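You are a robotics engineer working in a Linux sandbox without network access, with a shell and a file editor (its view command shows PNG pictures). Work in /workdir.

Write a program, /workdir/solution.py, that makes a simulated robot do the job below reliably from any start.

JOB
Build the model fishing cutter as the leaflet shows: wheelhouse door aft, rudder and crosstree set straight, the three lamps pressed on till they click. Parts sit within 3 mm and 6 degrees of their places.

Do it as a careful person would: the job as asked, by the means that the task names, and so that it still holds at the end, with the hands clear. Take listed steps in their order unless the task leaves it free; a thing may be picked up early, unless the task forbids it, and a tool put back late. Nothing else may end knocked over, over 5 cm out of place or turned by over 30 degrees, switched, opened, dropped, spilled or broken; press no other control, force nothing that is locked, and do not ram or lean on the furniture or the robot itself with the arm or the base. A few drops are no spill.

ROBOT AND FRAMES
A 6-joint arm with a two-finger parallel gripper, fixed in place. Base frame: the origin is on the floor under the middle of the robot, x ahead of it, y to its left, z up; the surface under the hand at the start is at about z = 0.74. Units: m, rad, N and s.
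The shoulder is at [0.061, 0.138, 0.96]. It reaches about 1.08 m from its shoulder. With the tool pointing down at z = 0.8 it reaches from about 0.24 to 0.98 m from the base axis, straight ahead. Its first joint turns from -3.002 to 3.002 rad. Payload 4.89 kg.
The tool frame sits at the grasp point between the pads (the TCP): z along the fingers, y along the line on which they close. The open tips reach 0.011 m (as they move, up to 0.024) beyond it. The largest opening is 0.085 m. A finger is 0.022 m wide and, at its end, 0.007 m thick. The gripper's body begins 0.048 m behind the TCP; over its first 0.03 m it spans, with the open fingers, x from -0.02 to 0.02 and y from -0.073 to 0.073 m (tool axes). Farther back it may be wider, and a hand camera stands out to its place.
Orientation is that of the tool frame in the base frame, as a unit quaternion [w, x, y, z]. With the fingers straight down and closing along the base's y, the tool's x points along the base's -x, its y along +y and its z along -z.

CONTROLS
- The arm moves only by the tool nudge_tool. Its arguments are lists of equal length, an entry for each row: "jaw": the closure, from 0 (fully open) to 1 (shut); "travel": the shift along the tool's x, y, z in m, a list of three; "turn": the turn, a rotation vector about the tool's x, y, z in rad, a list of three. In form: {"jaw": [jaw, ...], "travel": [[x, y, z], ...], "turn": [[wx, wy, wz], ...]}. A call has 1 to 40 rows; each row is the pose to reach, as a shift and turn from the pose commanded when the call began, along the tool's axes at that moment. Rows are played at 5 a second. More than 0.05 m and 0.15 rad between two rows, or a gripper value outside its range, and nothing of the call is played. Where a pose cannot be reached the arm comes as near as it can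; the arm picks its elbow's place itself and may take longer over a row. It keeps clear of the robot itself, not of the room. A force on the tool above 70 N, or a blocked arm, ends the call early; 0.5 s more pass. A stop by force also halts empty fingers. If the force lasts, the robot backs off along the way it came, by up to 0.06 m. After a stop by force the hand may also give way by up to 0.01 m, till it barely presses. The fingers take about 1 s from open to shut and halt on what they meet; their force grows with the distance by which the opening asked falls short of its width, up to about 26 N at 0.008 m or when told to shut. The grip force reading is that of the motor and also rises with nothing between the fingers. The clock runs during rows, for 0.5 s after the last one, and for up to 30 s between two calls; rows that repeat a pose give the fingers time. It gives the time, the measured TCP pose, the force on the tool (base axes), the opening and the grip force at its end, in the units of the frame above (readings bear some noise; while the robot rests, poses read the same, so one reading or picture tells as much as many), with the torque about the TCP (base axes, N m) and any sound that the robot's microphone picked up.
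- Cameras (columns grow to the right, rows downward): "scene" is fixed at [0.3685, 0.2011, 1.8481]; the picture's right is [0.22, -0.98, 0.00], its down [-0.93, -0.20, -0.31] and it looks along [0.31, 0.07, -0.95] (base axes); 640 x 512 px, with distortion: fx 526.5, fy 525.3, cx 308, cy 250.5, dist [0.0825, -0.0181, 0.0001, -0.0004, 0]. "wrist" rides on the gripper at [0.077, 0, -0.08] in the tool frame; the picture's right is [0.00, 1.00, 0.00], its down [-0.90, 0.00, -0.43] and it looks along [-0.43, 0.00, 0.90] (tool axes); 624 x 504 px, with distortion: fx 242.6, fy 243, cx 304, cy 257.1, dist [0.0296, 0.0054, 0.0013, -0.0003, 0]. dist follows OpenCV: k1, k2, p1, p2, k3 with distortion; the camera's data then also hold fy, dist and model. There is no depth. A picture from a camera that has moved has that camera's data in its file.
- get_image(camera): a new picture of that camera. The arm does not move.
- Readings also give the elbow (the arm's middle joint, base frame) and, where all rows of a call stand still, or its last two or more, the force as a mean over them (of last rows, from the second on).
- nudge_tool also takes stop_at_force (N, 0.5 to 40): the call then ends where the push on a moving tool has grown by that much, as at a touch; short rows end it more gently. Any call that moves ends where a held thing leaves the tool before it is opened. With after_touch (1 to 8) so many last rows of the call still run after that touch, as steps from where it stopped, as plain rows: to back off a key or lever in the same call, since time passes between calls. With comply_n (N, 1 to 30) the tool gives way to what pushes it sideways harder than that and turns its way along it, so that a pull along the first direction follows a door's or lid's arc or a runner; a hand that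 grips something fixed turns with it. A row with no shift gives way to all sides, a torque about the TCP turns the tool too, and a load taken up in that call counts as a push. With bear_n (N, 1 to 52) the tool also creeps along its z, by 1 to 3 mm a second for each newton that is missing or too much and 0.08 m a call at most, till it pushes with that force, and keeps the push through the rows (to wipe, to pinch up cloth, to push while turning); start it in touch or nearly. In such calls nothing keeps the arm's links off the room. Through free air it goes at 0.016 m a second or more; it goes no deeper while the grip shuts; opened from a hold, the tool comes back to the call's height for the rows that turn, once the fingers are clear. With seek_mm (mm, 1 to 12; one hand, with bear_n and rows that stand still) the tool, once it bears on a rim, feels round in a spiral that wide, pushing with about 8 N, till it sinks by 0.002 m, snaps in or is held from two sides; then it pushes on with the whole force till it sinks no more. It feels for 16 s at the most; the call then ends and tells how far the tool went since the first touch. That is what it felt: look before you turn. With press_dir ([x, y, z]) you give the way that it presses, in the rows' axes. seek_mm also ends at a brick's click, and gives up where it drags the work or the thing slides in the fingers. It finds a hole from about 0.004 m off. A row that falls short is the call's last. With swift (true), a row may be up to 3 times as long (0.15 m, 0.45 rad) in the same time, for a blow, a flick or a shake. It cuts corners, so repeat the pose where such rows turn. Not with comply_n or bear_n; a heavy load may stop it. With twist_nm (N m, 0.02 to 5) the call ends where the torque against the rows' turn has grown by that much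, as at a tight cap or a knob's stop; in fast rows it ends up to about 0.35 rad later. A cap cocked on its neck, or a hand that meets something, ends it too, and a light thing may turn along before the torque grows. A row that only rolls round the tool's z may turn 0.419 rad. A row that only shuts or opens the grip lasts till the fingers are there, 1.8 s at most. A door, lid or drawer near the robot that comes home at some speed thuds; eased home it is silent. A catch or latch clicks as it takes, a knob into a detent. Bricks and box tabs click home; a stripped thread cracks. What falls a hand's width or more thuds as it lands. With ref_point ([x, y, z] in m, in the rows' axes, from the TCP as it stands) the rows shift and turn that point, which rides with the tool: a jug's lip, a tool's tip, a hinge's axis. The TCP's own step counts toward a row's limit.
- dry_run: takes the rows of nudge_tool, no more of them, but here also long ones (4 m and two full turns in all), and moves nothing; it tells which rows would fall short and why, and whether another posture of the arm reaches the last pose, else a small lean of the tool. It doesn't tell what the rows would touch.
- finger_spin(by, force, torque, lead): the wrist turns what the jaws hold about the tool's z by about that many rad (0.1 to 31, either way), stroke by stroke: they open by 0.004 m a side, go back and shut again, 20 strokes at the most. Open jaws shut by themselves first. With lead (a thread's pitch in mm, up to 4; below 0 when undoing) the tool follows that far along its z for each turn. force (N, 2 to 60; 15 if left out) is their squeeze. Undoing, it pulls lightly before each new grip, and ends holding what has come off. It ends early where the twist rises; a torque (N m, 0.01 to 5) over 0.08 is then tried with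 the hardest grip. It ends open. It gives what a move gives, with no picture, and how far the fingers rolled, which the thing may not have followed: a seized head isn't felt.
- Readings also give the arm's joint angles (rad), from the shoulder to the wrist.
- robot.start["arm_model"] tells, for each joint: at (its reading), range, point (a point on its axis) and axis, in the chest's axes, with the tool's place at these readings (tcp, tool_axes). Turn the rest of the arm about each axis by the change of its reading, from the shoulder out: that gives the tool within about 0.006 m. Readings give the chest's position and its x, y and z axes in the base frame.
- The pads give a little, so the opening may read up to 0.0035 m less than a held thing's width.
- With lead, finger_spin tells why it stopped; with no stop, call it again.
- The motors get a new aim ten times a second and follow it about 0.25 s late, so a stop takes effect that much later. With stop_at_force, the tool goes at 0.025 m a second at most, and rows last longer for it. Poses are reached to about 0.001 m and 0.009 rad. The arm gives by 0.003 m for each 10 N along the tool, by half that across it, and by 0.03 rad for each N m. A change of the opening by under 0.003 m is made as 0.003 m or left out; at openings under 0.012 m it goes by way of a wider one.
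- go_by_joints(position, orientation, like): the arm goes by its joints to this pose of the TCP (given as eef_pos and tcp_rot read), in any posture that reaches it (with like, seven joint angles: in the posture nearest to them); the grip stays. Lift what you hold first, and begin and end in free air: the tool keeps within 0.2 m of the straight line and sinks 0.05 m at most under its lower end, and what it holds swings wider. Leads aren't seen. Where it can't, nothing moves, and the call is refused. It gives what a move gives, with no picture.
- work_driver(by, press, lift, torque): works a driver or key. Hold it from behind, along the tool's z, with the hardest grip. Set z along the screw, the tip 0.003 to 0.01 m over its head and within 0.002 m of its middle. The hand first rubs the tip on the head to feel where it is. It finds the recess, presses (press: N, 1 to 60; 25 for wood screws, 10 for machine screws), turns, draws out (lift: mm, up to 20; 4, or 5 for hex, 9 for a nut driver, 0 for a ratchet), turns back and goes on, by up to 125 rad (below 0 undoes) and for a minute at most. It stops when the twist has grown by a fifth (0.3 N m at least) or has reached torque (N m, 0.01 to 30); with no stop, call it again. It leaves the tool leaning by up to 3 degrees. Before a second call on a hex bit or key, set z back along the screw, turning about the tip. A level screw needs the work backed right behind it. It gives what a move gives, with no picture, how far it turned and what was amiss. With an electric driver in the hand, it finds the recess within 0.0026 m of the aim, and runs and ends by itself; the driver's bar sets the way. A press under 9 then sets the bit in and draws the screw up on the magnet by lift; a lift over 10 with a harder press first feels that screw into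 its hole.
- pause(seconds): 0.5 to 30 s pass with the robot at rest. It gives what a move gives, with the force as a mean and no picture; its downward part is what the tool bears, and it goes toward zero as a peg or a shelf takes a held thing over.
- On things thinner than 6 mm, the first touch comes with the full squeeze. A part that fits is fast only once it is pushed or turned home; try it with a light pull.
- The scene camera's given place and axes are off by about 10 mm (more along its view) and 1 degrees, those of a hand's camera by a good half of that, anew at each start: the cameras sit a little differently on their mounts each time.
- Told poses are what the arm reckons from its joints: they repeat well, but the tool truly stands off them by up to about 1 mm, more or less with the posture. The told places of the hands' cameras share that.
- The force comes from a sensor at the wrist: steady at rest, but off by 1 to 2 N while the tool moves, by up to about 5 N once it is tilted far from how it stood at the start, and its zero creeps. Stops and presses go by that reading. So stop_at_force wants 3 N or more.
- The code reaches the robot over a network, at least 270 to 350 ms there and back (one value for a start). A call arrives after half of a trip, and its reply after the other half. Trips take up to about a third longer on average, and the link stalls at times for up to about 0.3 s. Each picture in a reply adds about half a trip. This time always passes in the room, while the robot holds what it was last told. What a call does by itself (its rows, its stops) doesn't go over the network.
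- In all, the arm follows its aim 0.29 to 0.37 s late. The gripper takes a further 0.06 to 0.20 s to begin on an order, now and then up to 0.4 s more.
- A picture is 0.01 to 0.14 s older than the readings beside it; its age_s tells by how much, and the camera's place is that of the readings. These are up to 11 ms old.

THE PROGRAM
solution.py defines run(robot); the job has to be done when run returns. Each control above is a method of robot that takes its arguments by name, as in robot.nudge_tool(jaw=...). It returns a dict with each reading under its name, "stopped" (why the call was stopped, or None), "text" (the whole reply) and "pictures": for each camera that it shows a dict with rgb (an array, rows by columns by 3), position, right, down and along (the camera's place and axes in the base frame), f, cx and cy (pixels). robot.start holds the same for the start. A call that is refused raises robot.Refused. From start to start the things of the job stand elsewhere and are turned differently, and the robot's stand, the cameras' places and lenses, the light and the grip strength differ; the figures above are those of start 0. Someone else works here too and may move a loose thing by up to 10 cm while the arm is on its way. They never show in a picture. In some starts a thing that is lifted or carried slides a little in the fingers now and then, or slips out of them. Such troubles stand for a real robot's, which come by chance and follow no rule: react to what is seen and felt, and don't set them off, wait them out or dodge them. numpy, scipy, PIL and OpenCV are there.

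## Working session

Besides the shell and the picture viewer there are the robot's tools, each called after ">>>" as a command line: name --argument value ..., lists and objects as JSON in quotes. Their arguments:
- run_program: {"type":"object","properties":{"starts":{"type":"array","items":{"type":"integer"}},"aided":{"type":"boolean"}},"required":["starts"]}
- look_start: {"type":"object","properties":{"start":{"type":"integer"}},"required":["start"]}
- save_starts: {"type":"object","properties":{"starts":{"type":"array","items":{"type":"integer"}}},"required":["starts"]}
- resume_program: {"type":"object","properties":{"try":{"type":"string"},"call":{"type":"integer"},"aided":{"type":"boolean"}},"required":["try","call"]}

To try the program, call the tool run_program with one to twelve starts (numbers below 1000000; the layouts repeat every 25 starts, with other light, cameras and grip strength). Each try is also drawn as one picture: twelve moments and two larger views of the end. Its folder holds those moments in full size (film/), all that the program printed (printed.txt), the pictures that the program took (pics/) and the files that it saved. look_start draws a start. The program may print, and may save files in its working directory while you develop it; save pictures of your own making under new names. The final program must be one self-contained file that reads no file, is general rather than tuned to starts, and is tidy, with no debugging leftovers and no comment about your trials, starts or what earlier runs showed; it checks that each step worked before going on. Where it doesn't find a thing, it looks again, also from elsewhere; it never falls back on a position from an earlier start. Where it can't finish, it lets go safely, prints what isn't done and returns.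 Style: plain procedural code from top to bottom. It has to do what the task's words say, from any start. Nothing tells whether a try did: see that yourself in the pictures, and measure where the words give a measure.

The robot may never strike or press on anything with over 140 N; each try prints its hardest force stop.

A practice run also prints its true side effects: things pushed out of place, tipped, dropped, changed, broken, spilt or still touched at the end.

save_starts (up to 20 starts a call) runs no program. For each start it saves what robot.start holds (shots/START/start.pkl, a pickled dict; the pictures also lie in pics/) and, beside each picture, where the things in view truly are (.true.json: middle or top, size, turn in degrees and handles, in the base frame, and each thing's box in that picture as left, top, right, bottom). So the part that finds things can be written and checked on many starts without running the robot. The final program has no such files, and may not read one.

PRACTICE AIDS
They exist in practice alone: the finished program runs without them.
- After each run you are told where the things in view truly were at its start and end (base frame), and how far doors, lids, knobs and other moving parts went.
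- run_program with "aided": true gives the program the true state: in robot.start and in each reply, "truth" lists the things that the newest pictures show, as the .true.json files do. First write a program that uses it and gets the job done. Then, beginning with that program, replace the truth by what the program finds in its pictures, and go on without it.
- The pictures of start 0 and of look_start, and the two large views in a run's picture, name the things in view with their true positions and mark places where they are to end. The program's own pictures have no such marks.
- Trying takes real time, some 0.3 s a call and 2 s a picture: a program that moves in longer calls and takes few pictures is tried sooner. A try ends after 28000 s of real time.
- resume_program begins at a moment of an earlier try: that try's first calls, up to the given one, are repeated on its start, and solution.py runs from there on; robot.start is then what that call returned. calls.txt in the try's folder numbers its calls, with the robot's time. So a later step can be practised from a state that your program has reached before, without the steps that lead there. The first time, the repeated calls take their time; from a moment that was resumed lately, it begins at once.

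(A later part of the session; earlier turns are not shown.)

```bash
cd /workdir/dev; pkill -f t56.py; cat p0_head.py p4_plan.py
```

```text
"""Builds the model fishing cutter. Lengths are in mm, angles in rad, poses are 4 x 4 matrices."""
import functools
import itertools

import cv2
import numpy as np
from scipy.interpolate import CubicSpline
from scipy.spatial import ConvexHull, KDTree
from scipy.spatial.transform import Rotation

# ---------------------------------------------------------------- poses


def pose(shift=(0, 0, 0), turn=(0, 0, 0)):
    T = np.eye(4)
    T[:3, :3] = cv2.Rodrigues(np.array(turn, float))[0]
    T[:3, 3] = shift
    return T


def inverse(T):
    return np.linalg.inv(T)


def carry(T, points):
    return np.asarray(points, float) @ T[:3, :3].T + T[:3, 3]


def turn_of(T):
    return Rotation.from_matrix(T[:3, :3]).as_rotvec()


def heading(T):
    return np.arctan2(T[1, 0], T[0, 0])


def wrap(angle):
    return (angle + np.pi) % (2 * np.pi) - np.pi


def length(v):
    return np.sqrt(np.einsum("...i,...i", v, v))


def unit(v):
    return v / (length(v)[..., None] + 1e-12)


def shifted(T, by):
    return pose(by) @ T


# ---------------------------------------------------------------- shapes made of convex solids

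FACES = 14
VAGUE = (np.nan, np.nan, np.nan)


def edge(a, b, radius=0.0):
    """Samples along a line: point, direction, and the radius of the tube whose outline they mark."""
    a, b = np.array(a, float), np.array(b, float)
    n = int(np.clip(length(b - a) / 1.5, 1, 24))
    points = a + (b - a) * (np.arange(n)[:, None] + 0.5) / n
    return np.c_[points, np.tile(unit(b - a), (n, 1)), np.full(n, radius)]


def circle(x, y, z, r, radius=0.0):
    a = np.linspace(0, 2 * np.pi, int(np.clip(5 * r, 16, 40)), endpoint=False)
    return np.c_[x + r * np.cos(a), y + r * np.sin(a), z + 0 * a, -np.sin(a), np.cos(a), 0 * a, radius + 0 * a]


def solid(corners, colour, edges=None):
    corners = np.array(corners, float)
    hull = ConvexHull(corners)
    planes = hull.equations[np.unique(hull.equations.round(3), axis=0, return_index=True)[1]]
    if colour is VAGUE:
        edges = []
    if edges is None:
        on = np.abs(corners @ planes[:, :3].T + planes[:, 3]) < 1e-3
        pairs = itertools.combinations(range(len(corners)), 2)
        edges = [edge(corners[i], corners[j]) for i, j in pairs if np.sum(on[i] & on[j]) > 1]
    planes = np.vstack([planes, np.tile([0, 0, 0, -1e3], (FACES - len(planes), 1))])
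    return dict(corners=corners, planes=planes, colour=colour, edges=np.vstack([np.zeros((0, 7))] + edges),
                triangles=corners[hull.simplices])


def block(x0, x1, y0, y1, z0, z1, colour):
    return solid(list(itertools.product((x0, x1), (y0, y1), (z0, z1))), colour)


def slab(x, half_x, half_y, z0, z1, colour):
    return block(x - half_x, x + half_x, -half_y, half_y, z0, z1, colour)


def plate(outline, half_y, colour):
    return solid([(x, y, z) for x, z in outline for y in (-half_y, half_y)], colour)


def rod(x, y, r, z0, z1, colour):
    a = np.arange(12) * np.pi / 6
    corners = [(x + r * np.cos(t), y + r * np.sin(t), z) for t in a for z in (z0, z1)]
    edges = [circle(x, y, z1, r)]
    if z1 - z0 > 1:
        edges += [circle(x, y, z0, r), edge((x, y, z0), (x, y, z1), r), edge((x, y, z0), (x, y, z1), -r)]
    return solid(corners, colour, edges)


def cone(r, z0, z1, colour):
    return solid([(r * np.cos(t), r * np.sin(t), z0) for t in np.arange(12) * np.pi / 6] + [(0, 0, z1)], colour, [])


def bore(x, y, r, z, colour=(30, 25, 20)):
    return rod(x, y, r, z - 0.1, z + 0.05, colour)


def tray(x, half_x, half_y, wall, z0, z1, colour):
    return [block(x - half_x, x - half_x + wall, -half_y, half_y, z0, z1, colour),
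            block(x + half_x - wall, x + half_x, -half_y, half_y, z0, z1, colour),
            block(x - half_x, x + half_x, -half_y, wall - half_y, z0, z1, colour),
            block(x - half_x, x + half_x, half_y - wall, half_y, z0, z1, colour)]


def shape(solids):
    low = np.array([s["corners"].min(0) for s in solids])
    high = np.array([s["corners"].max(0) for s in solids])
    return dict(solids=solids, planes=np.array([s["planes"] for s in solids]),
                corners=np.vstack([s["corners"] for s in solids]), edges=np.vstack([s["edges"] for s in solids]),
                colours=np.array([s["colour"] for s in solids], float),
                middles=(low + high) / 2, radii=length(high - low) / 2,
                middle=(low.min(0) + high.max(0)) / 2, radius=length(high.max(0) - low.min(0)) / 2)


def skin(body):
    """Points all over a shape's surface."""
    if "skin" not in body:
        spacing, points = np.clip(body["radius"] / 30, 3, 12), [body["corners"]]
        for a, b, c in np.vstack([s["triangles"] for s in body["solids"]]):
            n = int(max(length(a - b), length(b - c), length(c - a)) / spacing) + 1
            i, j = np.triu_indices(n + 1)
            points.append((np.outer(i, a) + np.outer(j - i, b) + np.outer(n - j, c)) / n)
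        points = np.vstack(points)
        body["skin"] = points[np.unique((points / spacing).round(), axis=0, return_index=True)[1]]
    return body["skin"]


# ---------------------------------------------------------------- how each part may be held


def grip(axis, x, z, width, lowest=1.5, cost=0.0, firm=True):
    """The pads close along this axis of the part, round a point of it, and stay so far above its foot."""
    return dict(frame=pose((x, 0, z), axis), width=width, lowest=lowest, cost=cost, firm=firm)


ACROSS, ALONG, ENDWISE = (0, 0, 0), (0, 0, np.pi / 2), (np.pi / 2, 0, 0)
LAMP_GRIPS = [grip(ACROSS, 0, 17.5, 14.6), grip(ENDWISE, 0, 11.8, 23.6, cost=6)]
GRIPS = {"casing": [grip(ACROSS, 6, 14, 56), grip(ENDWISE, 0, 10, 20, cost=3)]
         + [grip((0, 0, a), 32, 33, 8, 22, cost=8, firm=False) for a in np.arange(4) * np.pi / 4],
         "wheelhouse": [grip(ACROSS, 0, 33, 49.5), grip(ALONG, 0, 33, 48, cost=0.5), grip(ENDWISE, 0, 20, 40.2, cost=3)],
         "roof": [grip(ACROSS, 0, 5, 58), grip(ALONG, 0, 5, 56, cost=0.2)],
         "funnel": [grip(ACROSS, 0, 36, 20), grip(ACROSS, 0, 22, 20, cost=0.5), grip(ENDWISE, 0, 24, 48, cost=3)],
         "hatch": [grip(ACROSS, 0, 12, 56, 8.5), grip(ALONG, 0, 12, 50, 8.5, 0.2)]
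         + [grip((0, 0, a), 0, 25, 11, 17, cost=3) for a in np.arange(4) * np.pi / 4],
         "box": [grip(ACROSS, 0, 17, 48, 7), grip(ALONG, 0, 17, 28, 7, 0.2), grip(ENDWISE, 0, 11.5, 23, cost=3)],
         "capstan": [grip(ACROSS, 0, 20, 23), grip(ENDWISE, 0, 12.5, 25, cost=3)],
         "crosstree": [grip(ALONG, 0, 5, 14), grip(ACROSS, 0, 5, 68, cost=0.2), grip(ENDWISE, 0, 4.35, 8.7, cost=3)],
         "lifebuoy": [grip(ACROSS, 0, 5, 32.5, 1.0)],
         "red lamp": LAMP_GRIPS, "green lamp": LAMP_GRIPS, "yellow lamp": LAMP_GRIPS,
         "main mast": [grip(ACROSS, 0, 94, 11.5)],
         "mizzen mast": [grip(ACROSS, 0, 101, 11.6), grip(ALONG, 0, 32, 11.6, cost=1, firm=False)]
         + [grip((0, 0, a), 0, 130, 5.8, cost=4) for a in np.arange(1, 4) * np.pi / 4],
         "flag": [grip(ACROSS, 0, 20, 14)] + [grip((0, 0, np.pi / 2 + a), -17.7, 18, 49.3, cost=3) for a in (-0.13, 0.13)],
         "rudder": [grip(ACROSS, -8, 12, 11.6, 3.5), grip(ALONG, -10.9, 12, 30.8, 3.5, 3)]}
OPEN_TO_LEAVE, STAND_OFF, MOST_LEAN, RACK_DEPTH = 9.0, 50.0, 1.12, 22
BITES = [dict(depth=10, opening=15, cost=0), dict(depth=3.5, opening=7, cost=5)]


def backed(T, by):
    return T @ pose((0, 0, -by))


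def pitched(frame, pitch):
    """The hand that comes down on a grip's frame, turned by pitch about the line on which it closes."""
    return frame @ pose(turn=(0, pitch, 0)) @ pose(turn=(np.pi, 0, 0))


def is_round(item):
    return len(ALIKE[item["kind"]]) > 4


def lean(T):
    return np.arccos(np.clip(-T[..., 2, 2], -1, 1))


def is_lying(T):
    return abs(T[2, 2]) < 0.85


def step_of(item):
    """What carries the part in the end, its place on that, and how far it slides on."""
    name = next(name for name, other in state["kit"].items() if other is item)
    _, carrier, at, depth = next(step for step in STEPS if step[0] == name)
    return state["kit"][carrier], at, depth


def seat_of(item):
    carrier, at, _ = step_of(item)
    return where(carrier) @ pose(at)


def rack_seats(item):
    return [where(state["kit"]["rack"]) @ RACKED[item["kind"]] @ S for S in turns(2) if item["kind"] in RACKED]


def seated_hand(body, hold, width, depth, lowest, ups):
    """Raises a hand, given in the part's axes, till its pads clear what the part rests on."""
    tip = tip_reach(width)
    hand = backed(hold, tip - depth)
    for up in ups:
        floor = lowest if up[2] > 0.99 else (body["corners"] @ up).min() + 1.2
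        hand = shifted(hand, up * max(0, floor - (carry(hand, [(-11, 0, tip), (11, 0, tip)]) @ up).min()))
    middle = carry(inverse(hand), hold[:3, 3])
    return hand if abs(middle[0]) < 10 and middle[2] < tip + 1.5 else None


def best_end(places, hand, width, opening, rise, points):
    """The place at which this hold leaves the arm most reach and the fingers most room, as (cost, place)."""
    ranked, shut, opened = [], hand_with(width), hand_with(min(width + opening, FULL_WIDTH))
    for P in places:
        T = P @ hand
        way = [T, backed(T, STAND_OFF), shifted(T, UP * rise)]
        if all(reachable(W) for W in way) and over_table(T, shut) > 0.3:
            _, stretch, roll = posture(way[1])
            ranked.append((0.15 * roll ** 2 + (max(0, stretch - 770) / 25) ** 2, P, way))
    best = (np.inf, None)
    for cost, P, way in sorted(ranked, key=lambda r: r[0]):
        if cost < best[0]:
            gap = min([clearance(way[0], shut, points)] + [clearance(W, opened, points) for W in way])
            if gap > 1:
                best = min(best, (cost + (max(0, 6 - gap) / 4) ** 2, P), key=lambda b: b[0])
    return best


def upright_holds(places, hold):
    """Those of the places at which the pads close most nearly level and the hand comes from above."""
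    hands = places @ hold
    slope = np.abs(hands[:, 2, 1]) + 9 * (lean(hands) > MOST_LEAN)
    return places[slope < min(slope.min() + 0.05, 0.3)]


def plan_hold(item, start, ends, rise, seating):
    """The best way to hold the item on its way from the start to one of the ends, or None."""
    kind, points, best = item["kind"], obstacles(item), dict(cost=np.inf)
    alike, pitches = np.array(ALIKE[kind]), np.radians(sorted(np.arange(-172.5, 181, 7.5), key=abs))
    firsts, lasts = start @ alike, np.vstack([end @ alike for end in ends])
    for bite, choice, pitch, side in itertools.product(BITES, GRIPS[kind], pitches, turns(1 + len(alike) % 2)):
        cost = bite["cost"] + choice["cost"] + item["doubt"] * CHANCE.random()
        if cost > best["cost"] or seating and not choice["firm"]:
            continue
        hold, width = pitched(choice["frame"] @ side, pitch), choice["width"]
        starts, stops = upright_holds(firsts, hold), upright_holds(lasts, hold)
        if not len(starts) or not len(stops):
            continue
        cost += 3 * lean(starts[0] @ hold) ** 2 + (12 if seating else 3) * lean(stops[0] @ hold) ** 2
        hand = seated_hand(item["shape"], hold, width, bite["depth"], choice["lowest"], [starts[0][2, :3], stops[0][2, :3]])
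        if hand is None or cost > best["cost"]:
            continue
        take_cost, take = best_end(starts, hand, width, bite["opening"], 35 * bool(rise), points)
        if cost + take_cost < best["cost"]:
            leave_cost, leave = best_end(stops, hand, width, OPEN_TO_LEAVE, rise + 12 * bool(rise), points)
            if cost + take_cost + leave_cost < best["cost"]:
                turned = inverse(start) @ take
                best = dict(cost=cost + take_cost + leave_cost, hand=turned @ hand, end=leave @ inverse(turned),
                            width=width, opening=bite["opening"])
    return best if best["cost"] < np.inf else None


def free_spots(item, count):
    """Spots on the table, in easy reach and with room round them."""
    spots = table_grid(30)
    radius = length(spots - state["shoulder"][:2])
    spots = spots[(inside_table(spots) > 60 + item["shape"]["radius"]) & (radius > 430) & (radius < 800)]
    room = np.minimum(KDTree(obstacles(item)[:, :2]).query(spots)[0], inside_table(spots)) - item["shape"]["radius"]
    room = np.minimum(room, 110)
    score = room - 0.04 * length(spots - where(item)[:2, 3]) + 10 * CHANCE.normal(size=len(spots))
    return spots[np.argsort(-score)[:count]]


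def on_table(spots, rest):
    return [pose((x, y, state["table"]), (0, 0, a)) @ rest for x, y in spots for a in np.arange(8) * np.pi / 4]


def plan_seating(item, start):
    """The best way from the start to the part's seat or, for a lying part that has none, to the rack. Or None."""
    carrier, _, depth = step_of(item)
    plan, extra = plan_hold(item, start, [seat_of(item)], depth, True), 0
    if plan is None and item["kind"] in RACKED and is_lying(start):
        carrier, depth = state["kit"]["rack"], RACK_DEPTH
        plan, extra = plan_hold(item, start, rack_seats(item), depth, True), 5
    return plan and dict(plan, cost=plan["cost"] + extra, carrier=carrier, seat=inverse(where(carrier)) @ plan["end"], depth=depth)


def plan_regrip(item):
    """A move to a free spot, best one from which the part can then be taken to its seat, or None."""
    spots, best = free_spots(item, 2), None
    for rest in sorted(rests(item["kind"]), key=lambda T: -T[2, 2]):
        if plan_hold(item, where(item), on_table(spots, rest), 20, False):
            for end in on_table(spots, rest)[::8 if is_round(item) and abs(rest[2, 2]) > 0.9 else 1]:
                plan = plan_hold(item, where(item), [end], 20, False)
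                if plan and (best is None or plan["cost"] < best["cost"]):
                    onward = plan_seating(item, plan["end"])
                    plan["cost"] += onward["cost"] if onward else 100 + 20 * CHANCE.random()
                    best = plan if best is None or plan["cost"] < best["cost"] else best
    return best and dict(best, carrier=None, seat=best["end"], depth=0)


def pinch(surface, closing):
    """A random hand pose that closes along this direction on points of a part's surface: cost, pose and width, or None."""
    level = unit(np.cross(closing, UP))
    pitch = CHANCE.normal() * 0.45
    pointing = np.cross(closing, level) * np.cos(pitch) + level * np.sin(pitch)
    T = pose(CHANCE.choice(surface))
    T[:3, :3] = np.column_stack([np.cross(closing, pointing), closing, pointing])
    x, y, z = carry(inverse(T), surface).T
    between = (np.abs(x) < 10) & (z < 0.5) & (z > -30)
    low, high = y[between].min(), y[between].max()
    left, right = (np.c_[x, z][between & (np.abs(y - side) < 0.8)] for side in (low, high))
    opposed = left[KDTree(right).query(left)[0] < 2.5]
    if not len(opposed) or high - low > FULL_WIDTH - 6:
        return None
    cost = lean(T) ** 2 + 3 / len(opposed) + length(opposed.mean(0) - (x.mean(), z.mean())) / 12
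    return cost, T @ pose((0, (low + high) / 2, 2.5 - tip_reach(high - low))), high - low


def plan_rescue(item):
    """Any grip by which a part that lies awkwardly can be lifted clear, or None."""
    T, points = where(item), obstacles(item)
    surface = carry(T, skin(item["shape"]))
    axes = np.vstack([(T @ S)[:3, :3].T for S in ALIKE[item["kind"]]])
    axes = np.vstack([axes, -axes])[np.abs(np.tile(axes[:, 2], 2)) < 0.75]
    grips = [found for found in (pinch(surface, axis) for axis in CHANCE.choice(axes, 3000)) if found and reachable(found[1])]
    for least in (1.5, 0, -1.5):
        for _, hand, width in sorted(grips, key=lambda found: found[0]):
            opened, way = hand_with(width + 6), [hand, backed(hand, 20), backed(hand, STAND_OFF), shifted(hand, UP * 35)]
            if (over_table(hand, hand_with(width)) > 0 and clearance(hand, opened, surface) > 1.5
                    and all(reachable(W) and clearance(W, opened, points) > least for W in way)):
                return dict(hand=inverse(T) @ hand, width=width, opening=6)
    return None


def plan_move(item):
    """The next move of the part, or None. A lying part is stood up on the table first, if that makes it easier to seat."""
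    plan = plan_seating(item, where(item))
    detour = plan_regrip(item) if plan is None or is_lying(where(item)) else None
    return detour if detour and (plan is None or detour["cost"] + 0.5 < plan["cost"]) else plan


# ---------------------------------------------------------------- making room: sliding the boat, shoving a part

EASY_REACH, BOAT_ENDS = 900, [(-200, 0, 0), (140, 0, 0)]
# The boat is held by the hatch's coaming, by the casing or by the mizzen's socket.
HANDLES = [("hull", grip(ACROSS, 5.5, 89, 54.2, 84)), ("casing", grip(ACROSS, -48, 97, 56, 92)),
           ("casing", grip(ACROSS, -56, 97, 56, 92)), ("hull", grip(ACROSS, -154.5, 95, 16.2, 90))]


def range_of(points):
    return length((points - state["shoulder"])[..., :2])


def arm_balls(item):
    """Balls, as middle and radius, round the hand and the arm as they come for a part from above."""
    point = carry(where(item), item["shape"]["middle"])
    out = unit((point - state["shoulder"]) * (1, 1, 0))
    for tilt in np.arange(0, 1.5, 0.1):
        T = hand_at(point, tilt * out - UP, 0)
        joints, stretch, _ = posture(T)
        if stretch < STRETCH - 20:
            break
    hand = carry(T, [(0, 0, -z) for z in (0, 60, 120, 180)])
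    return np.c_[np.vstack([hand, joints[3:], np.linspace(joints[3], joints[2], 5)[1:3]]), (35, 55, 85, 75) + (68,) * 5]


def berths(item):
    """Better poses for the boat, best first: both ends in easy reach, and room for the arm at this part and the others."""
    hull = state["kit"]["hull"]
    boat = KDTree(np.vstack([carry(inverse(hull["pose"]) @ where(part), skin(part["shape"])) for part in [hull] + riders(hull)]))
    steps = CHANCE.normal(size=(4000, 6)) * FLAT * (130, 130, 0, 0, 0, 0.7) * np.linspace(0, 1, 4000)[:, None]
    poses = np.array([displaced(hull["pose"], (0, 0, 0), step) for step in steps])
    ends = np.array([carry(T, BOAT_ENDS) for T in poses])
    cost = (np.maximum(range_of(ends).max(1) - EASY_REACH + 30, 0) / 15) ** 2 + length(steps * (1, 1, 0, 0, 0, 200)) / 60
    cost += 1e3 * ((range_of(ends).min(1) < 430) | (inside_table(ends).min(1) < 20))
    for part in (state["kit"][name] for name, *_ in STEPS):
        if not is_lost(part) and not is_aboard(part):
            balls = arm_balls(part)
            gaps = boat.query((balls[:, :3] - poses[:, None, :3, 3]) @ poses[:, :3, :3], distance_upper_bound=130)[0] - balls[:, 3]
            crowding = (np.maximum(18 - gaps.min(1), 0) / 12) ** 2
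            cost += 3 * crowding if part is item else np.maximum(crowding - crowding[0], 0)
    return [poses[i] for i in np.argsort(cost) if cost[i] < cost[0] - 2]


def plan_haul(item):
    """A hold on the boat in its own axes, that hold's width, and the poses along which it slides to a better place. Or None."""
    hull = state["kit"]["hull"]
    start, points = hull["pose"], obstacles(hull, *riders(hull))
    boat = np.vstack([carry(where(part), skin(part["shape"])) for part in [hull] + riders(hull)])
    sides = ConvexHull(carry(inverse(start), boat)[:, :2]).equations
    sides = sides[np.unique((sides[:, :2] * 8).round(), axis=0, return_index=True)[1]]
    near = points[np.unique((points[:, :2] / 6).round(), axis=0, return_index=True)[1]]

    def gaps(T):
        return (carry(inverse(T), near)[:, :2] @ sides[:, :2].T + sides[:, 2]).max(1)

    def is_clear(hands, width, things, gap):
        return all(reachable(T) and clearance(T, hand_with(width + OPEN_TO_LEAVE), things) > gap
                   for T in hands + [backed(hands[-1], STAND_OFF)])

    holds, least = [], np.minimum(gaps(start) - 3, 12)
    for (name, choice), pitch, side in itertools.product(HANDLES, (0, 0.15, -0.15, 0.3, -0.3, 0.45, -0.45), turns(2)):
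        hand = seated_hand(hull["shape"], pitched(choice["frame"] @ side, pitch), choice["width"], 5, choice["lowest"], [UP])
        if is_aboard(state["kit"][name]) and hand is not None and is_clear([start @ hand], choice["width"], boat, 1):
            holds.append((hand, choice["width"]))
    for end in berths(item) if holds else ():
        way = [start] + straight(start, end, 25)
        for hand, width in holds if all(np.all(gaps(T) > least) for T in way[::-1]) else ():
            if is_clear([T @ hand for T in way], width, points, 5):
                return hand, width, [start] + straight(start, end, 4)
    return None


def plan_shove(item):
    """Two poses of the shut hand between which its tips push a wedged part toward more room, or None."""
    surface, points, shut = carry(where(item), skin(item["shape"])), obstacles(item), hand_with(0)
    floor, best = surface[:, 2].min(), (0, None)
    upper, around = surface[surface[:, 2] > (floor + surface[:, 2].max()) / 2], boxed(points, surface, 80)
    walls = KDTree(around[around[:, 2] > floor + 4])
    for _ in range(6000):
        way, touch = unit(CHANCE.normal(size=3) * (1, 1, 0)), CHANCE.choice(surface)
        T = backed(hand_at(touch, CHANCE.normal(size=3) * (0.5, 0.5, 0) - UP, CHANCE.uniform(-ROLL, ROLL)), tip_reach(0) - 3)
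        T = shifted(T, -way * (((touch - surface) @ way).max() + 13))
        if over_table(T, shut) < 1 or clearance(T, shut, surface) < 1.5:
            continue
        strokes = itertools.chain([backed(T, STAND_OFF), backed(T, 20)], (shifted(T, way * gone) for gone in range(0, 33, 4)))
        poses = list(itertools.takewhile(lambda W: reachable(W) and clearance(W, shut, points) > 1.5, strokes))[2:]
        pushing = len(list(itertools.dropwhile(lambda W: clearance(W, shut, surface) > -1, poses)))
        gain = sum(min(walls.query(upper + way * 4 * k)[0].min(), 8) + 1 for k in range(1, pushing + 1)) - lean(T)
        best = max(best, (gain, poses and (poses[0], poses[-1])), key=lambda b: b[0])
    return best[1]
```

```bash
cd /workdir/dev; cat p3_arm.py p9_dev.py mk.py
```

```text
# ---------------------------------------------------------------- the arm: reach, room and motion

FULL_WIDTH, STRETCH, ROLL = 85.2, 803.0, 2.88
UP, POST = np.array([0.0, 0.0, 1.0]), np.array([-105.0, -165.0])
CAMERA_MOUNT = pose((77, 0, -80), (0, -0.4444, 0)) @ pose(turn=(0, 0, np.pi / 2))
MOUNT_PLAY = (8, 6, 12, 0.012, 0.012, 0.012)


class Mishap(Exception):
    """A move did not do what it should: the step is begun anew."""


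class GiveUp(Exception):
    """The job can't be finished."""


def tip_reach(width):
    return np.sqrt(58 ** 2 - (width / 2 - 5.5) ** 2) - 33.6


def finger_solids(width, margin=0.0):
    tip, half, solids = tip_reach(width), width / 2, []
    crank = 0.58 - np.arcsin((half - 5.5) / 58)
    out, back = 40 + 31.7 * np.cos(crank), 84 - 31.7 * np.sin(crank)
    for outline_yz, half_x in (
            ([(half, tip), (half + 7, tip), (half + 7, tip - 38), (half, tip - 38)], 11),
            ([(half + 7, tip - 8), (half + 12.5, tip - 11), (half + 14, tip - 42), (half + 7, tip - 42)], 8),
            ([(half + 1.5, tip - 38), (half + 14, tip - 38), (half + 14, tip - 48), (22, -78), (7, -78), (7, -72)], 19.5),
            ([(half + 7, tip - 36), (half + 20, tip - 36), (half + 33, tip - 46), (out, 5 - back), (out - 2, -9 - back),
              (30, -93), (25, -70)], 13.5)):
        grown = outline_yz + margin * np.sign(outline_yz - np.mean(outline_yz, 0))
        for side in (1, -1):
            solids.append(solid([(x, side * y, z) for y, z in grown for x in (-half_x - margin, half_x + margin)], VAGUE))
    return solids + [block(-20, 20, -37, 37, -78, -48, VAGUE)]


@functools.lru_cache(None)
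def hand_shape(width):
    return shape(finger_solids(width) + [rod(0, 0, 44, -200, -78, VAGUE), block(30, 100, -26, 26, -118, -70, VAGUE),
                                         block(-61, -30, -20, 20, -135, -76, VAGUE)])


def hand_with(width, item=None, hold=None):
    """The hand's shape, with a box round the item where hold is that item's pose in the hand."""
    if item is None:
        return hand_shape(round(width))
    corners = item["shape"]["corners"]
    box = list(itertools.product(*zip(corners.min(0), corners.max(0))))
    return shape(hand_shape(round(width))["solids"] + [solid(carry(hold, box), VAGUE)])


def posture(T):
    """The arm's joints for a hand pose, how far it is stretched, and the roll of its last joint."""
    wrist = T[:3, 3] - 242 * T[:3, 2] - state["shoulder"]
    swing = np.arctan2(wrist[1], wrist[0]) - np.arcsin(min(134 / length(wrist[:2]), 1))
    side = np.array([-np.sin(swing), np.cos(swing), 0])
    out = unit(np.cross(T[:3, 2], side))
    reach = wrist - 100 * out - 134 * side
    stretch = length(reach)
    along = (425 ** 2 - 392 ** 2 + stretch ** 2) / (2 * stretch)
    elbow = unit(reach) * along + np.cross(unit(reach), side) * np.sqrt(max(425 ** 2 - along ** 2, 0))
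    joints = state["shoulder"] + np.array([138 * side, elbow + 138 * side, elbow, reach, reach + 134 * side, wrist])
    return joints, stretch, np.arctan2(np.cross(T[:3, 0], out) @ T[:3, 2], -out @ T[:3, 0])


def distance_to(a, b, points):
    """How far the points are from the line between a and b."""
    share = np.clip((points - a) @ (b - a) / ((b - a) @ (b - a) + 1e-9), 0, 1)
    return length(points - a - np.multiply.outer(share, b - a))


def off_post(joints):
    """The room between the arm and the post that rises from the robot's own body."""
    return min(distance_to(a[:2], b[:2], POST) for a, b in zip(joints, joints[1:4])) - 105


def reachable(T):
    joints, stretch, roll = posture(T)
    return 230 < stretch < STRETCH and abs(roll) < ROLL and T[2, 2] < -0.4 and off_post(joints) > 0


def hand_at(point, pointing, roll):
    """The hand pose with its fingers along pointing and the last joint at roll."""
    T, z = pose(point), unit(np.array(pointing, float))
    y = unit(np.cross(z, (1, 0, 0)))
    T[:3, :3] = np.column_stack([np.cross(y, z), y, z])
    return T @ pose(turn=(0, 0, roll - posture(T)[2]))


def drawn_in(T):
    """The same pose, moved toward the robot or toward its front as far as it takes to be in reach."""
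    for _ in range(200):
        joints, stretch, roll = posture(T)
        if stretch < STRETCH - 1 and off_post(joints) > 0:
            break
        out = unit((T[:3, 3] - state["shoulder"]) * (1, 1, 0))
        way = -out if stretch >= STRETCH - 1 else np.cross(out, UP) * np.sign(out[1])
        T = hand_at(T[:3, 3] + 4 * way, T[:3, 2], roll)
    return T


def obstacles(*without):
    """Points on all other things. One that was merely not seen again is taken to be where it was."""
    standing = [item for item in state["kit"].values() if not (is_lost(item) and base_of(item)["fell"])]
    return np.vstack([carry(where(item), skin(item["shape"])) for item in all_but(standing, state["held"], *without)])


def boxed(points, corners, margin):
    """Those of the points that lie within the margin of the box round the corners."""
    return points[cv2.inRange(points[:, None], corners.min(0) - margin, corners.max(0) + margin)[:, 0] > 0] if len(points) else points


def clearance(T, body, points):
    """The least gap, up to 30 mm, from the hand and the arm to the points."""
    local = boxed(carry(inverse(T), boxed(points, carry(T, body["corners"]), 30)), body["corners"], 30)
    planes = body["planes"].transpose(1, 0, 2).reshape(-1, 4)
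    gap = (planes[:, :3] @ local.T + planes[:, 3:]).reshape(FACES, len(body["planes"]), len(local)).max(0).min(initial=30)
    joints = posture(T)[0]
    links = [joints[k:k + 2] for k in range(len(joints) - 1)]
    return min([gap] + [distance_to(*link, boxed(points, link, 98)).min(initial=999) - 68 for link in links])


def over_table(T, body):
    return carry(T, body["corners"])[:, 2].min() - state["table"]


def note(reply):
    w, x, y, z = reply["tcp_rot"]
    state["read"] = pose(np.array(reply["eef_pos"]) * 1000, Rotation.from_quat([x, y, z, w]).as_rotvec())
    state["hand"] = shifted(state["read"], state["offset"])
    state["width"] = reply["width"] * 1000
    state["sounds"] += str(reply.get("heard") or "")


def play(poses, **options):
    """Takes the hand through the poses. Returns whether it was stopped on the way."""
    while poses:
        poses = straight(state["hand"], poses[0], 48) + poses[1:]
        rows = [inverse(state["hand"]) @ T for T in poses[:40]]
        rows = list(itertools.takewhile(lambda row: length(turn_of(row)) < 2.2, rows))
        reply = state["robot"].nudge_tool(jaw=[state["jaw"]] * len(rows), travel=[(row[:3, 3] / 1000).tolist() for row in rows],
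                                          turn=[turn_of(row).tolist() for row in rows], **options)
        note(reply)
        log_play(reply, poses[len(rows) - 1], len(rows), options)  # DEV
        item = state["held"]
        if item and state["width"] < state["grip"] - 4:
            item.update(pose=where(item), on=None, lost=True, fell=True)
            state["held"] = None
            raise Mishap(f"the {item['kind']} slipped out")
        if reply["stopped"]:
            return True
        poses = poses[len(rows):]
    return False


def straight(start, end, step=40.0):
    change = inverse(start) @ end
    n = int(max(length(change[:3, 3]) / step, length(turn_of(change)) / 0.11)) + 1
    return [start @ pose(change[:3, 3] * (i + 1) / n, turn_of(change) * (i + 1) / n) for i in range(n)]


def slide(end, step=40.0, **options):
    return play(straight(state["hand"], end, step) + [end], **options)


def set_width(width):
    state["jaw"] = float(np.clip(1 - width / FULL_WIDTH, 0, 1))
    play([state["hand"]] * 4)


def route(start, end, height):
    """Up to the height, round the robot and down again."""
    ends = []
    for T in (start, end):
        x, y, z = T[:3, 3] - state["shoulder"] * (1, 1, 0)
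        bearing = np.arctan2(y, x)
        ends.append(np.r_[bearing, np.hypot(x, y), z, T[:3, 2] @ pose(turn=(0, 0, bearing))[:3, :3], posture(T)[2]])
    corners = [ends[0]] + [np.r_[e[:2], max(e[2], height), e[3:]] for e in ends] + [ends[1]]
    poses = [start]
    for a, b in zip(corners, corners[1:]):
        change = np.abs(b - a)
        n = int(max(length(change[:3] * (max(a[1], b[1]), 1, 1)) / 42, (change[0] + length(change[3:6]) + change[6]) / 0.13) + 0.999)
        for v in np.linspace(a, b, n + 1)[1:]:
            swing = pose(state["shoulder"] * (1, 1, 0), (0, 0, v[0]))
            poses += straight(poses[-1], drawn_in(hand_at(carry(swing, (v[1], 0, v[2])), swing[:3, :3] @ v[3:6], v[6])), 46)
    return poses[1:] + straight(poses[-1], end)


def go(end, width=None):
    """Takes the hand to a pose by the lowest route that is clear, with care where it is tight. Returns whether it got there."""
    held, start, points = state["held"], state["hand"], obstacles()
    body = hand_with(max(state["width"], width or 0), held, held and held["pose"])

    def room(T):
        return min(clearance(T, body, points), over_table(T, body) - 35)

    tight = [(T[:3, 3], min(room(T) - 2, 20)) for T in (start, end)]
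    best = (-np.inf, None)
    for height in min(start[2, 3], end[2, 3]) + np.arange(0, 330, 30):
        poses = route(start, end, height)
        spare = min(room(T) - min([20] + [gap for at, gap in tight if length((T[:3, 3] - at)[:2]) < 12]) for T in poses)
        best = max(best, (spare, poses), key=lambda b: b[0])
        if spare >= 0:
            break
    if width is not None:
        state["jaw"] = float(np.clip(1 - width / FULL_WIDTH, 0, 1))
    log("  go", end[:3, 3].round(), "height", round(height), "spare", round(best[0], 1), [round(g) for _, g in tight])  # DEV
    for near, poses in itertools.groupby(best[1] + [end], lambda T: clearance(T, body, points) < 10):
        poses = list(poses)
        if play(poses, **(dict(stop_at_force=12) if near else {})):
            return False
        miss = inverse(poses[-1]) @ state["hand"]
        if length(miss[:3, 3]) > 8 or length(turn_of(miss)) > 0.08:
            log("!! short", six(miss))  # DEV
            return False
    return True


def make_view(picture, camera=None, gain=1):
    told = pose(np.array(picture["position"]) * 1000)
    told[:3, :3] = Rotation.from_matrix(np.column_stack([picture[k] for k in ("right", "down", "along")])).as_matrix()
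    lens = np.array([[picture["f"], 0, picture["cx"]], [0, picture.get("fy", picture["f"]), picture["cy"]], [0, 0, 1]])
    return dict(rgb=np.float32(picture["rgb"]) * gain, lens=lens, dist=np.array(picture.get("dist", np.zeros(5)), float),
                camera=camera or thing("camera", told), hand=told @ inverse(CAMERA_MOUNT), fingers=[])


def balance(views):
    """Scales the views' colours so that the cloth has its usual one, and returns the gain."""
    some = np.vstack([view["rgb"][::3, ::3].reshape(-1, 3) for view in views])
    green = some[(some[:, 1] > 1.06 * some[:, 0]) & (some[:, 1] > 1.06 * some[:, 2]) & (some[:, 1] > 45)]
    gain = np.float32(CLOTH / np.median(green, 0)) if len(green) > 300 else 1
    for view in views:
        view["rgb"] *= gain
    return gain


def look():
    picture = state["robot"].get_image(camera="wrist")["pictures"]["wrist"]
    view = make_view(picture, state["camera"], state["gain"])
    view["fingers"] = [dict(shape=shape(finger_solids(state["width"], 0.8)), pose=np.eye(4), on="hand")]
    state["offset"] = view["hand"][:3, 3] - state["read"][:3, 3]
    state["hand"] = shifted(state["read"], state["offset"])
    keep(view, picture)  # DEV
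    return view

# DEV ------------------------------------------------------------
import pickle, time, os
np.set_printoptions(precision=2, suppress=True, linewidth=220)
DEV = dict(calls=0, t=0, notes=[], file=None, t0=time.time())
RESUME = None
def log(*a):
    if DEV["file"] is None: DEV["file"] = open("log.txt", "w")
    print("%4d %4.0f" % (DEV["calls"], DEV["t"]), *a, file=DEV["file"], flush=True)
    if str(a[0]).startswith("!!"): DEV["notes"].append(" ".join(map(str, (DEV["calls"],) + a)))
def log_play(reply, end, n, options):
    DEV["t"] = reply["time"]
    log("   play", n, {k: v for k, v in options.items() if k != "press_dir"} or "", (state["hand"][:3, 3] - end[:3, 3]).round(1), np.round(reply["ft_force"], 1), round(state["width"], 1), reply["stopped"] or "",
        [l for l in reply["text"].splitlines() if "heard" in l] or "", reply.get("heard") or "")
def log_plan(item, plan, direct):
    log("  plan", direct, plan and (round(plan["cost"], 2), plan["width"], "lean", np.degrees([lean(where(item) @ plan["hand"]), lean(plan["end"] @ plan["hand"])]).round(), six(where(item))), "cpu", round(time.time() - DEV["t0"]))
def keep(view, picture):
    view["n"] = DEV["calls"]; view["raw"] = picture["rgb"]
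    pickle.dump(dict(view={k: view[k] for k in ("raw", "hand", "lens", "dist")}, state=frozen(), truth=DEV.get("truth")), open("v%04d.pkl" % view["n"], "wb"))
def frozen():
    names = {id(t): n for n, t in state["kit"].items()}
    d = {k: v for k, v in state.items() if k not in ("robot", "kit", "camera", "held")}
    d["camera"] = state["camera"]["pose"]; d["held"] = names.get(id(state["held"]))
    d["kit"] = {n: dict({k: v for k, v in t.items() if k not in ("shape", "on")}, on=names.get(id(t["on"]), t["on"])) for n, t in state["kit"].items()}
    return d
def thaw(d):
    kit = {n: dict(dict(doubt=0.0, stuck=False, nudged=0, hint=t["pose"]), **t, shape=SHAPES[t["kind"]]) for n, t in d["kit"].items()}
    for t in kit.values(): t["on"] = kit.get(t["on"], t["on"])
    state.update({k: v for k, v in d.items() if k not in ("kit", "camera", "held")}, kit=kit, camera=thing("camera", d["camera"], "hand"), held=kit.get(d["held"]))
def snapshot(item):
    pickle.dump(dict(state=frozen(), name=[n for n, t in state["kit"].items() if t is item][0], calls=DEV["calls"]), open("s%04d.pkl" % DEV["calls"], "wb"))
def restore():
    if RESUME is None: return False
    d = pickle.loads(RESUME); thaw(d["state"]); DEV["calls"] = d["calls"]; note(state["robot"].start)
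    return True
def draw(view, shown, name, k=2):
    im = cv2.resize(view["raw"], None, fx=k, fy=k, interpolation=cv2.INTER_CUBIC).copy()
    for t in shown:
        e = outline(view, t, known()); o, w = snap(view, e, 2)
        for p, a, b in zip(e["uv"], o, w):
            q = (p + 0.5) * k - 0.5
            cv2.circle(im, (int(q[0] * 8), int(q[1] * 8)), 7, (0, 0, 255) if (b > 0 and abs(a) < 1) else (255, 0, 255), -1, cv2.LINE_AA, 3)
    cv2.imwrite("o%04d_%s_%s.jpg" % (view["n"], name, shown[0]["kind"].replace(" ", "_")), im[:, :, ::-1])
def six(T): return np.r_[T[:3, 3], np.degrees(turn_of(T))].round(2)
class counting:
    def __init__(self, robot): self.robot = robot
    def __getattr__(self, name):
        a = getattr(self.robot, name)
        if name in ("nudge_tool", "get_image", "pause", "go_by_joints", "dry_run"):
            DEV["calls"] += 1
            def call(**k):
                r = a(**k); DEV["truth"] = r.get("truth"); return r
            return call
        return a
def report():
    print("; ".join(DEV["notes"])[-900:]); print("calls", DEV["calls"], "sim", round(DEV["t"]), "real", round(time.time() - DEV["t0"]))
    pickle.dump(frozen(), open("end.pkl", "wb"))
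import sys,re
P=['p0_head.py','p1_models.py','p2_see.py','p3_arm.py','p5_find.py','p6_survey.py','p4_plan.py','p7_build.py']
src='\n'.join(open('/workdir/dev/'+f).read() for f in P)
if 'final' in sys.argv:
    out=[]
    for l in src.splitlines():
        if l.endswith('# DEV'): continue
        if l.endswith('# DEDENT'): l=l[4:-10]
        out.append(l)
    src='\n'.join(out)+'\n'
    for a,b in (("share = refit([view], carrier,","refit([view], carrier,"),("for attempt in range(14)","for _ in range(14)"),("except Mishap as mishap:","except Mishap:"),
                ("sideways, height, tilt, twist = off_seat(item)\n            if not","sideways, height, tilt, _ = off_seat(item)\n            if not"),
                ("def wrap(angle):\n    return (angle + np.pi) % (2 * np.pi) - np.pi\n\n\n","")):
        assert a in src, a
        src=src.replace(a,b)
    src=re.sub(r"\n{4,}","\n\n\n",src)
else:
    src+=open('/workdir/dev/p9_dev.py').read()
    if len(sys.argv)>1 and sys.argv[1].endswith('.pkl'): src+='RESUME = %r\n'%open(sys.argv[1],'rb').read()
if __name__=='__main__': open('/workdir/solution.py','w').write(src); compile(src,'s','exec'); print(len(src.splitlines()),'lines')
```

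```bash
cd /workdir/dev; python mk.py
```

```text
1933 lines
```

>>> run_program --starts '[37,38,39,41]'

```text
start 37: the program ran to its end; ended at 1248 s after 390 calls; force stops 0; side effects: none; picture: runs/027_start37/film.png
truly, at the start (base frame, m): cutter hull middle [0.753, -0.639, 0.821], turned -51.0 degrees; engine casing middle [0.405, -0.899, 0.76], turned -156.0 degrees; wheelhouse middle [0.44, -0.562, 0.76], turned 68.0 degrees; wheelhouse roof middle [0.3, -0.712, 0.744], turned -51.0 degrees; funnel middle [0.389, -0.661, 0.764], turned 151.0 degrees; fish hatch middle [0.54, -0.686, 0.755], turned -41.0 degrees; lifebuoy middle [0.633, -0.697, 0.745], turned -148.0 degrees; fish box middle [0.247, -0.605, 0.751], turned -170.0 degrees; fish box middle [0.365, -0.594, 0.751], turned -162.0 degrees; capstan middle [0.419, -0.446, 0.752], turned 52.0 degrees; main mast middle [0.852, -0.391, 0.822], turned -135.0 degrees; crosstree middle [0.217, -0.786, 0.744], turned 70.0 degrees; mizzen mast middle [0.836, -0.326, 0.82], turned -135.0 degrees; danish flag middle [0.786, -0.297, 0.782], turned -135.0 degrees; rudder middle [0.747, -0.255, 0.792], turned -135.0 degrees; red side lamp middle [0.493, -0.37, 0.747], turned 59.0 degrees
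truly, at the end (base frame, m): cutter hull middle [0.629, -0.504, 0.821], turned -52.0 degrees; engine casing middle [0.579, -0.441, 0.842], turned -51.0 degrees; wheelhouse middle [0.567, -0.425, 0.862], turned -51.0 degrees; wheelhouse roof middle [0.567, -0.425, 0.886], turned -51.0 degrees; funnel middle [0.6, -0.465, 0.866], turned -178.0 degrees; fish hatch middle [0.633, -0.508, 0.842], turned -52.0 degrees; lifebuoy middle [0.633, -0.509, 0.848], turned -172.0 degrees; fish box middle [0.664, -0.548, 0.853], turned -52.0 degrees; fish box middle [0.665, -0.548, 0.835], turned -52.0 degrees; capstan middle [0.716, -0.614, 0.834], turned 62.0 degrees; main mast middle [0.689, -0.579, 0.892], turned -157.0 degrees; crosstree middle [0.689, -0.579, 0.931], turned 129.0 degrees; mizzen mast middle [0.513, -0.357, 0.89], turned -52.0 degrees; danish flag middle [0.519, -0.366, 0.956], turned -49.0 degrees; rudder middle [0.497, -0.337, 0.798], turned -51.0 degrees; red side lamp middle [0.579, -0.415, 0.904], turned 9.0 degrees
The cutter is built.
167 !! haul [-198.2   -12.59    0.      0.      0.     -2.05] [-154.5    -0.    114.34    0.    180.      0.  ]
calls 390 sim 1248 real 1210

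start 38: the program ran to its end; ended at 1194 s after 373 calls; force stops 0; side effects: none; picture: runs/027_start38/film.png
truly, at the start (base frame, m): cutter hull middle [0.604, -0.51, 0.821], turned 144.0 degrees; engine casing middle [0.309, -0.772, 0.76], turned 161.0 degrees; wheelhouse middle [0.406, -0.856, 0.76], turned -41.0 degrees; wheelhouse roof middle [0.226, -0.5, 0.744], turned -103.0 degrees; funnel middle [0.532, -0.625, 0.764], turned 145.0 degrees; fish hatch middle [0.07, -0.849, 0.755], turned -58.0 degrees; lifebuoy middle [0.583, -0.692, 0.745], turned -16.0 degrees; fish box middle [0.217, -0.83, 0.751], turned 99.0 degrees; fish box middle [0.298, -0.649, 0.751], turned -137.0 degrees; capstan middle [0.398, -0.355, 0.752], turned 130.0 degrees; main mast middle [0.733, -0.299, 0.822], turned -139.0 degrees; crosstree middle [0.126, -0.622, 0.744], turned -19.0 degrees; mizzen mast middle [0.722, -0.234, 0.82], turned -139.0 degrees; danish flag middle [0.674, -0.201, 0.782], turned -139.0 degrees; rudder middle [0.638, -0.157, 0.792], turned -139.0 degrees; red side lamp middle [0.507, -0.263, 0.747], turned -104.0 degrees
truly, at the end (base frame, m): cutter hull middle [0.568, -0.48, 0.821], turned 164.0 degrees; engine casing middle [0.645, -0.503, 0.842], turned 164.0 degrees; wheelhouse middle [0.665, -0.508, 0.862], turned 164.0 degrees; wheelhouse roof middle [0.665, -0.508, 0.886], turned -16.0 degrees; funnel middle [0.614, -0.494, 0.866], turned 156.0 degrees; fish hatch middle [0.562, -0.478, 0.842], turned -16.0 degrees; lifebuoy middle [0.561, -0.478, 0.848], turned -30.0 degrees; fish box middle [0.514, -0.466, 0.853], turned 164.0 degrees; fish box middle [0.515, -0.465, 0.835], turned -16.0 degrees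; capstan middle [0.433, -0.441, 0.834], turned 167.0 degrees; main mast middle [0.476, -0.453, 0.892], turned -166.0 degrees; crosstree middle [0.476, -0.454, 0.931], turned -16.0 degrees; mizzen mast middle [0.749, -0.532, 0.89], turned 164.0 degrees; danish flag middle [0.738, -0.529, 0.957], turned 163.0 degrees; rudder middle [0.773, -0.539, 0.798], turned 163.0 degrees; red side lamp middle [0.661, -0.523, 0.904], turned -46.0 degrees
The cutter is built.
35 !! haul [54.11 -0.3   0.    0.    0.   21.1 ] [  5.5    0.   104.23 180.     0.     0.  ]; 104 !! mishap: the fingers missed the green lamp
calls 373 sim 1194 real 1145

start 39: the program ran to its end; ended at 1308 s after 405 calls; force stops 0; side effects: none; picture: runs/027_start39/film.png
truly, at the start (base frame, m): cutter hull middle [0.562, -0.654, 0.821], turned -135.0 degrees; engine casing middle [0.372, -0.923, 0.76], turned 68.0 degrees; wheelhouse middle [0.349, -0.812, 0.76], turned -165.0 degrees; wheelhouse roof middle [0.242, -0.868, 0.744], turned 83.0 degrees; funnel middle [0.672, -0.437, 0.764], turned 168.0 degrees; fish hatch middle [0.487, -0.441, 0.755], turned 58.0 degrees; lifebuoy middle [0.544, -0.808, 0.745], turned 132.0 degrees; fish box middle [0.397, -0.55, 0.751], turned 105.0 degrees; fish box middle [0.364, -0.654, 0.751], turned 110.0 degrees; capstan middle [0.5, -0.566, 0.752], turned -130.0 degrees; main mast middle [0.841, -0.458, 0.822], turned -133.0 degrees; crosstree middle [0.274, -0.658, 0.744], turned -163.0 degrees; mizzen mast middle [0.823, -0.394, 0.82], turned -133.0 degrees; danish flag middle [0.771, -0.367, 0.782], turned -133.0 degrees; rudder middle [0.731, -0.327, 0.792], turned -133.0 degrees; red side lamp middle [0.784, -0.66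, 0.747], turned 120.0 degrees
truly, at the end (base frame, m): cutter hull middle [0.528, -0.586, 0.821], turned -142.0 degrees; engine casing middle [0.591, -0.536, 0.842], turned -142.0 degrees; wheelhouse middle [0.607, -0.524, 0.862], turned -142.0 degrees; wheelhouse roof middle [0.607, -0.524, 0.886], turned 38.0 degrees; funnel middle [0.566, -0.557, 0.866], turned 101.0 degrees; fish hatch middle [0.523, -0.589, 0.842], turned 38.0 degrees; lifebuoy middle [0.523, -0.59, 0.848], turned 97.0 degrees; fish box middle [0.485, -0.621, 0.853], turned 38.0 degrees; fish box middle [0.484, -0.621, 0.835], turned 38.0 degrees; capstan middle [0.419, -0.673, 0.834], turned -162.0 degrees; main mast middle [0.452, -0.645, 0.892], turned -171.0 degrees; crosstree middle [0.452, -0.645, 0.931], turned -142.0 degrees; mizzen mast middle [0.675, -0.469, 0.89], turned -142.0 degrees; rudder middle [0.695, -0.453, 0.798], turned -141.0 degrees; red side lamp middle [0.617, -0.536, 0.904], turned -175.0 degrees; masthead lamp middle [0.452, -0.645, 0.963], turned 112.0 degrees
The cutter is built.
132 !! haul [169.69 -20.9    0.     0.     0.   -20.8 ] [  5.5    0.   104.23 180.     0.     0.  ]; 220 !! haul [-150.39 -116.97    0.      0.      0.     13.94] [  5.5    0.   104.23 180.     0.     0.  ]
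calls 405 sim 1308 real 1278

start 41: the program ran to its end; ended at 1374 s after 430 calls; force stops 0; side effects: none; picture: runs/027_start41/film.png
truly, at the start (base frame, m): cutter hull middle [0.538, -0.556, 0.821], turned -138.0 degrees; engine casing middle [0.481, -0.79, 0.76], turned -142.0 degrees; wheelhouse middle [0.347, -0.846, 0.76], turned 140.0 degrees; wheelhouse roof middle [0.177, -0.664, 0.744], turned -158.0 degrees; funnel middle [0.571, -0.328, 0.764], turned -55.0 degrees; fish hatch middle [0.367, -0.952, 0.755], turned -39.0 degrees; lifebuoy middle [0.771, -0.617, 0.745], turned -27.0 degrees; fish box middle [0.245, -0.584, 0.751], turned -179.0 degrees; fish box middle [0.625, -0.687, 0.751], turned -134.0 degrees; capstan middle [0.704, -0.372, 0.752], turned -10.0 degrees; main mast middle [0.897, -0.406, 0.822], turned -136.0 degrees; crosstree middle [0.247, -0.944, 0.744], turned 160.0 degrees; mizzen mast middle [0.881, -0.341, 0.82], turned -136.0 degrees; danish flag middle [0.832, -0.312, 0.782], turned -136.0 degrees; rudder middle [0.793, -0.269, 0.792], turned -136.0 degrees; red side lamp middle [0.632, -0.631, 0.747], turned -154.0 degrees
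truly, at the end (base frame, m): cutter hull middle [0.506, -0.542, 0.821], turned -125.0 degrees; engine casing middle [0.553, -0.477, 0.842], turned -126.0 degrees; wheelhouse middle [0.564, -0.46, 0.862], turned -126.0 degrees; wheelhouse roof middle [0.564, -0.46, 0.886], turned -126.0 degrees; funnel middle [0.533, -0.503, 0.866], turned -103.0 degrees; fish hatch middle [0.502, -0.547, 0.842], turned 56.0 degrees; lifebuoy middle [0.502, -0.548, 0.848], turned -65.0 degrees; fish box middle [0.475, -0.588, 0.853], turned -125.0 degrees; fish box middle [0.474, -0.588, 0.835], turned -125.0 degrees; capstan middle [0.425, -0.657, 0.834], turned -11.0 degrees; main mast middle [0.45, -0.621, 0.892], turned -155.0 degrees; crosstree middle [0.45, -0.621, 0.931], turned -125.0 degrees; mizzen mast middle [0.614, -0.389, 0.89], turned -125.0 degrees; danish flag middle [0.606, -0.398, 0.956], turned -124.0 degrees; rudder middle [0.629, -0.369, 0.798], turned -126.0 degrees; red side lamp middle [0.577, -0.469, 0.904], turned 97.0 degrees
The cutter is built.
174 !! mishap: the box is not where it was; 199 !! mishap: the capstan has shifted; 335 !! haul [ 18.48 -32.9    0.     0.     0.    15.14] [  5.5   -0.   104.23   0.   180.     0.  ]
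calls 430 sim 1373 real 1318
```

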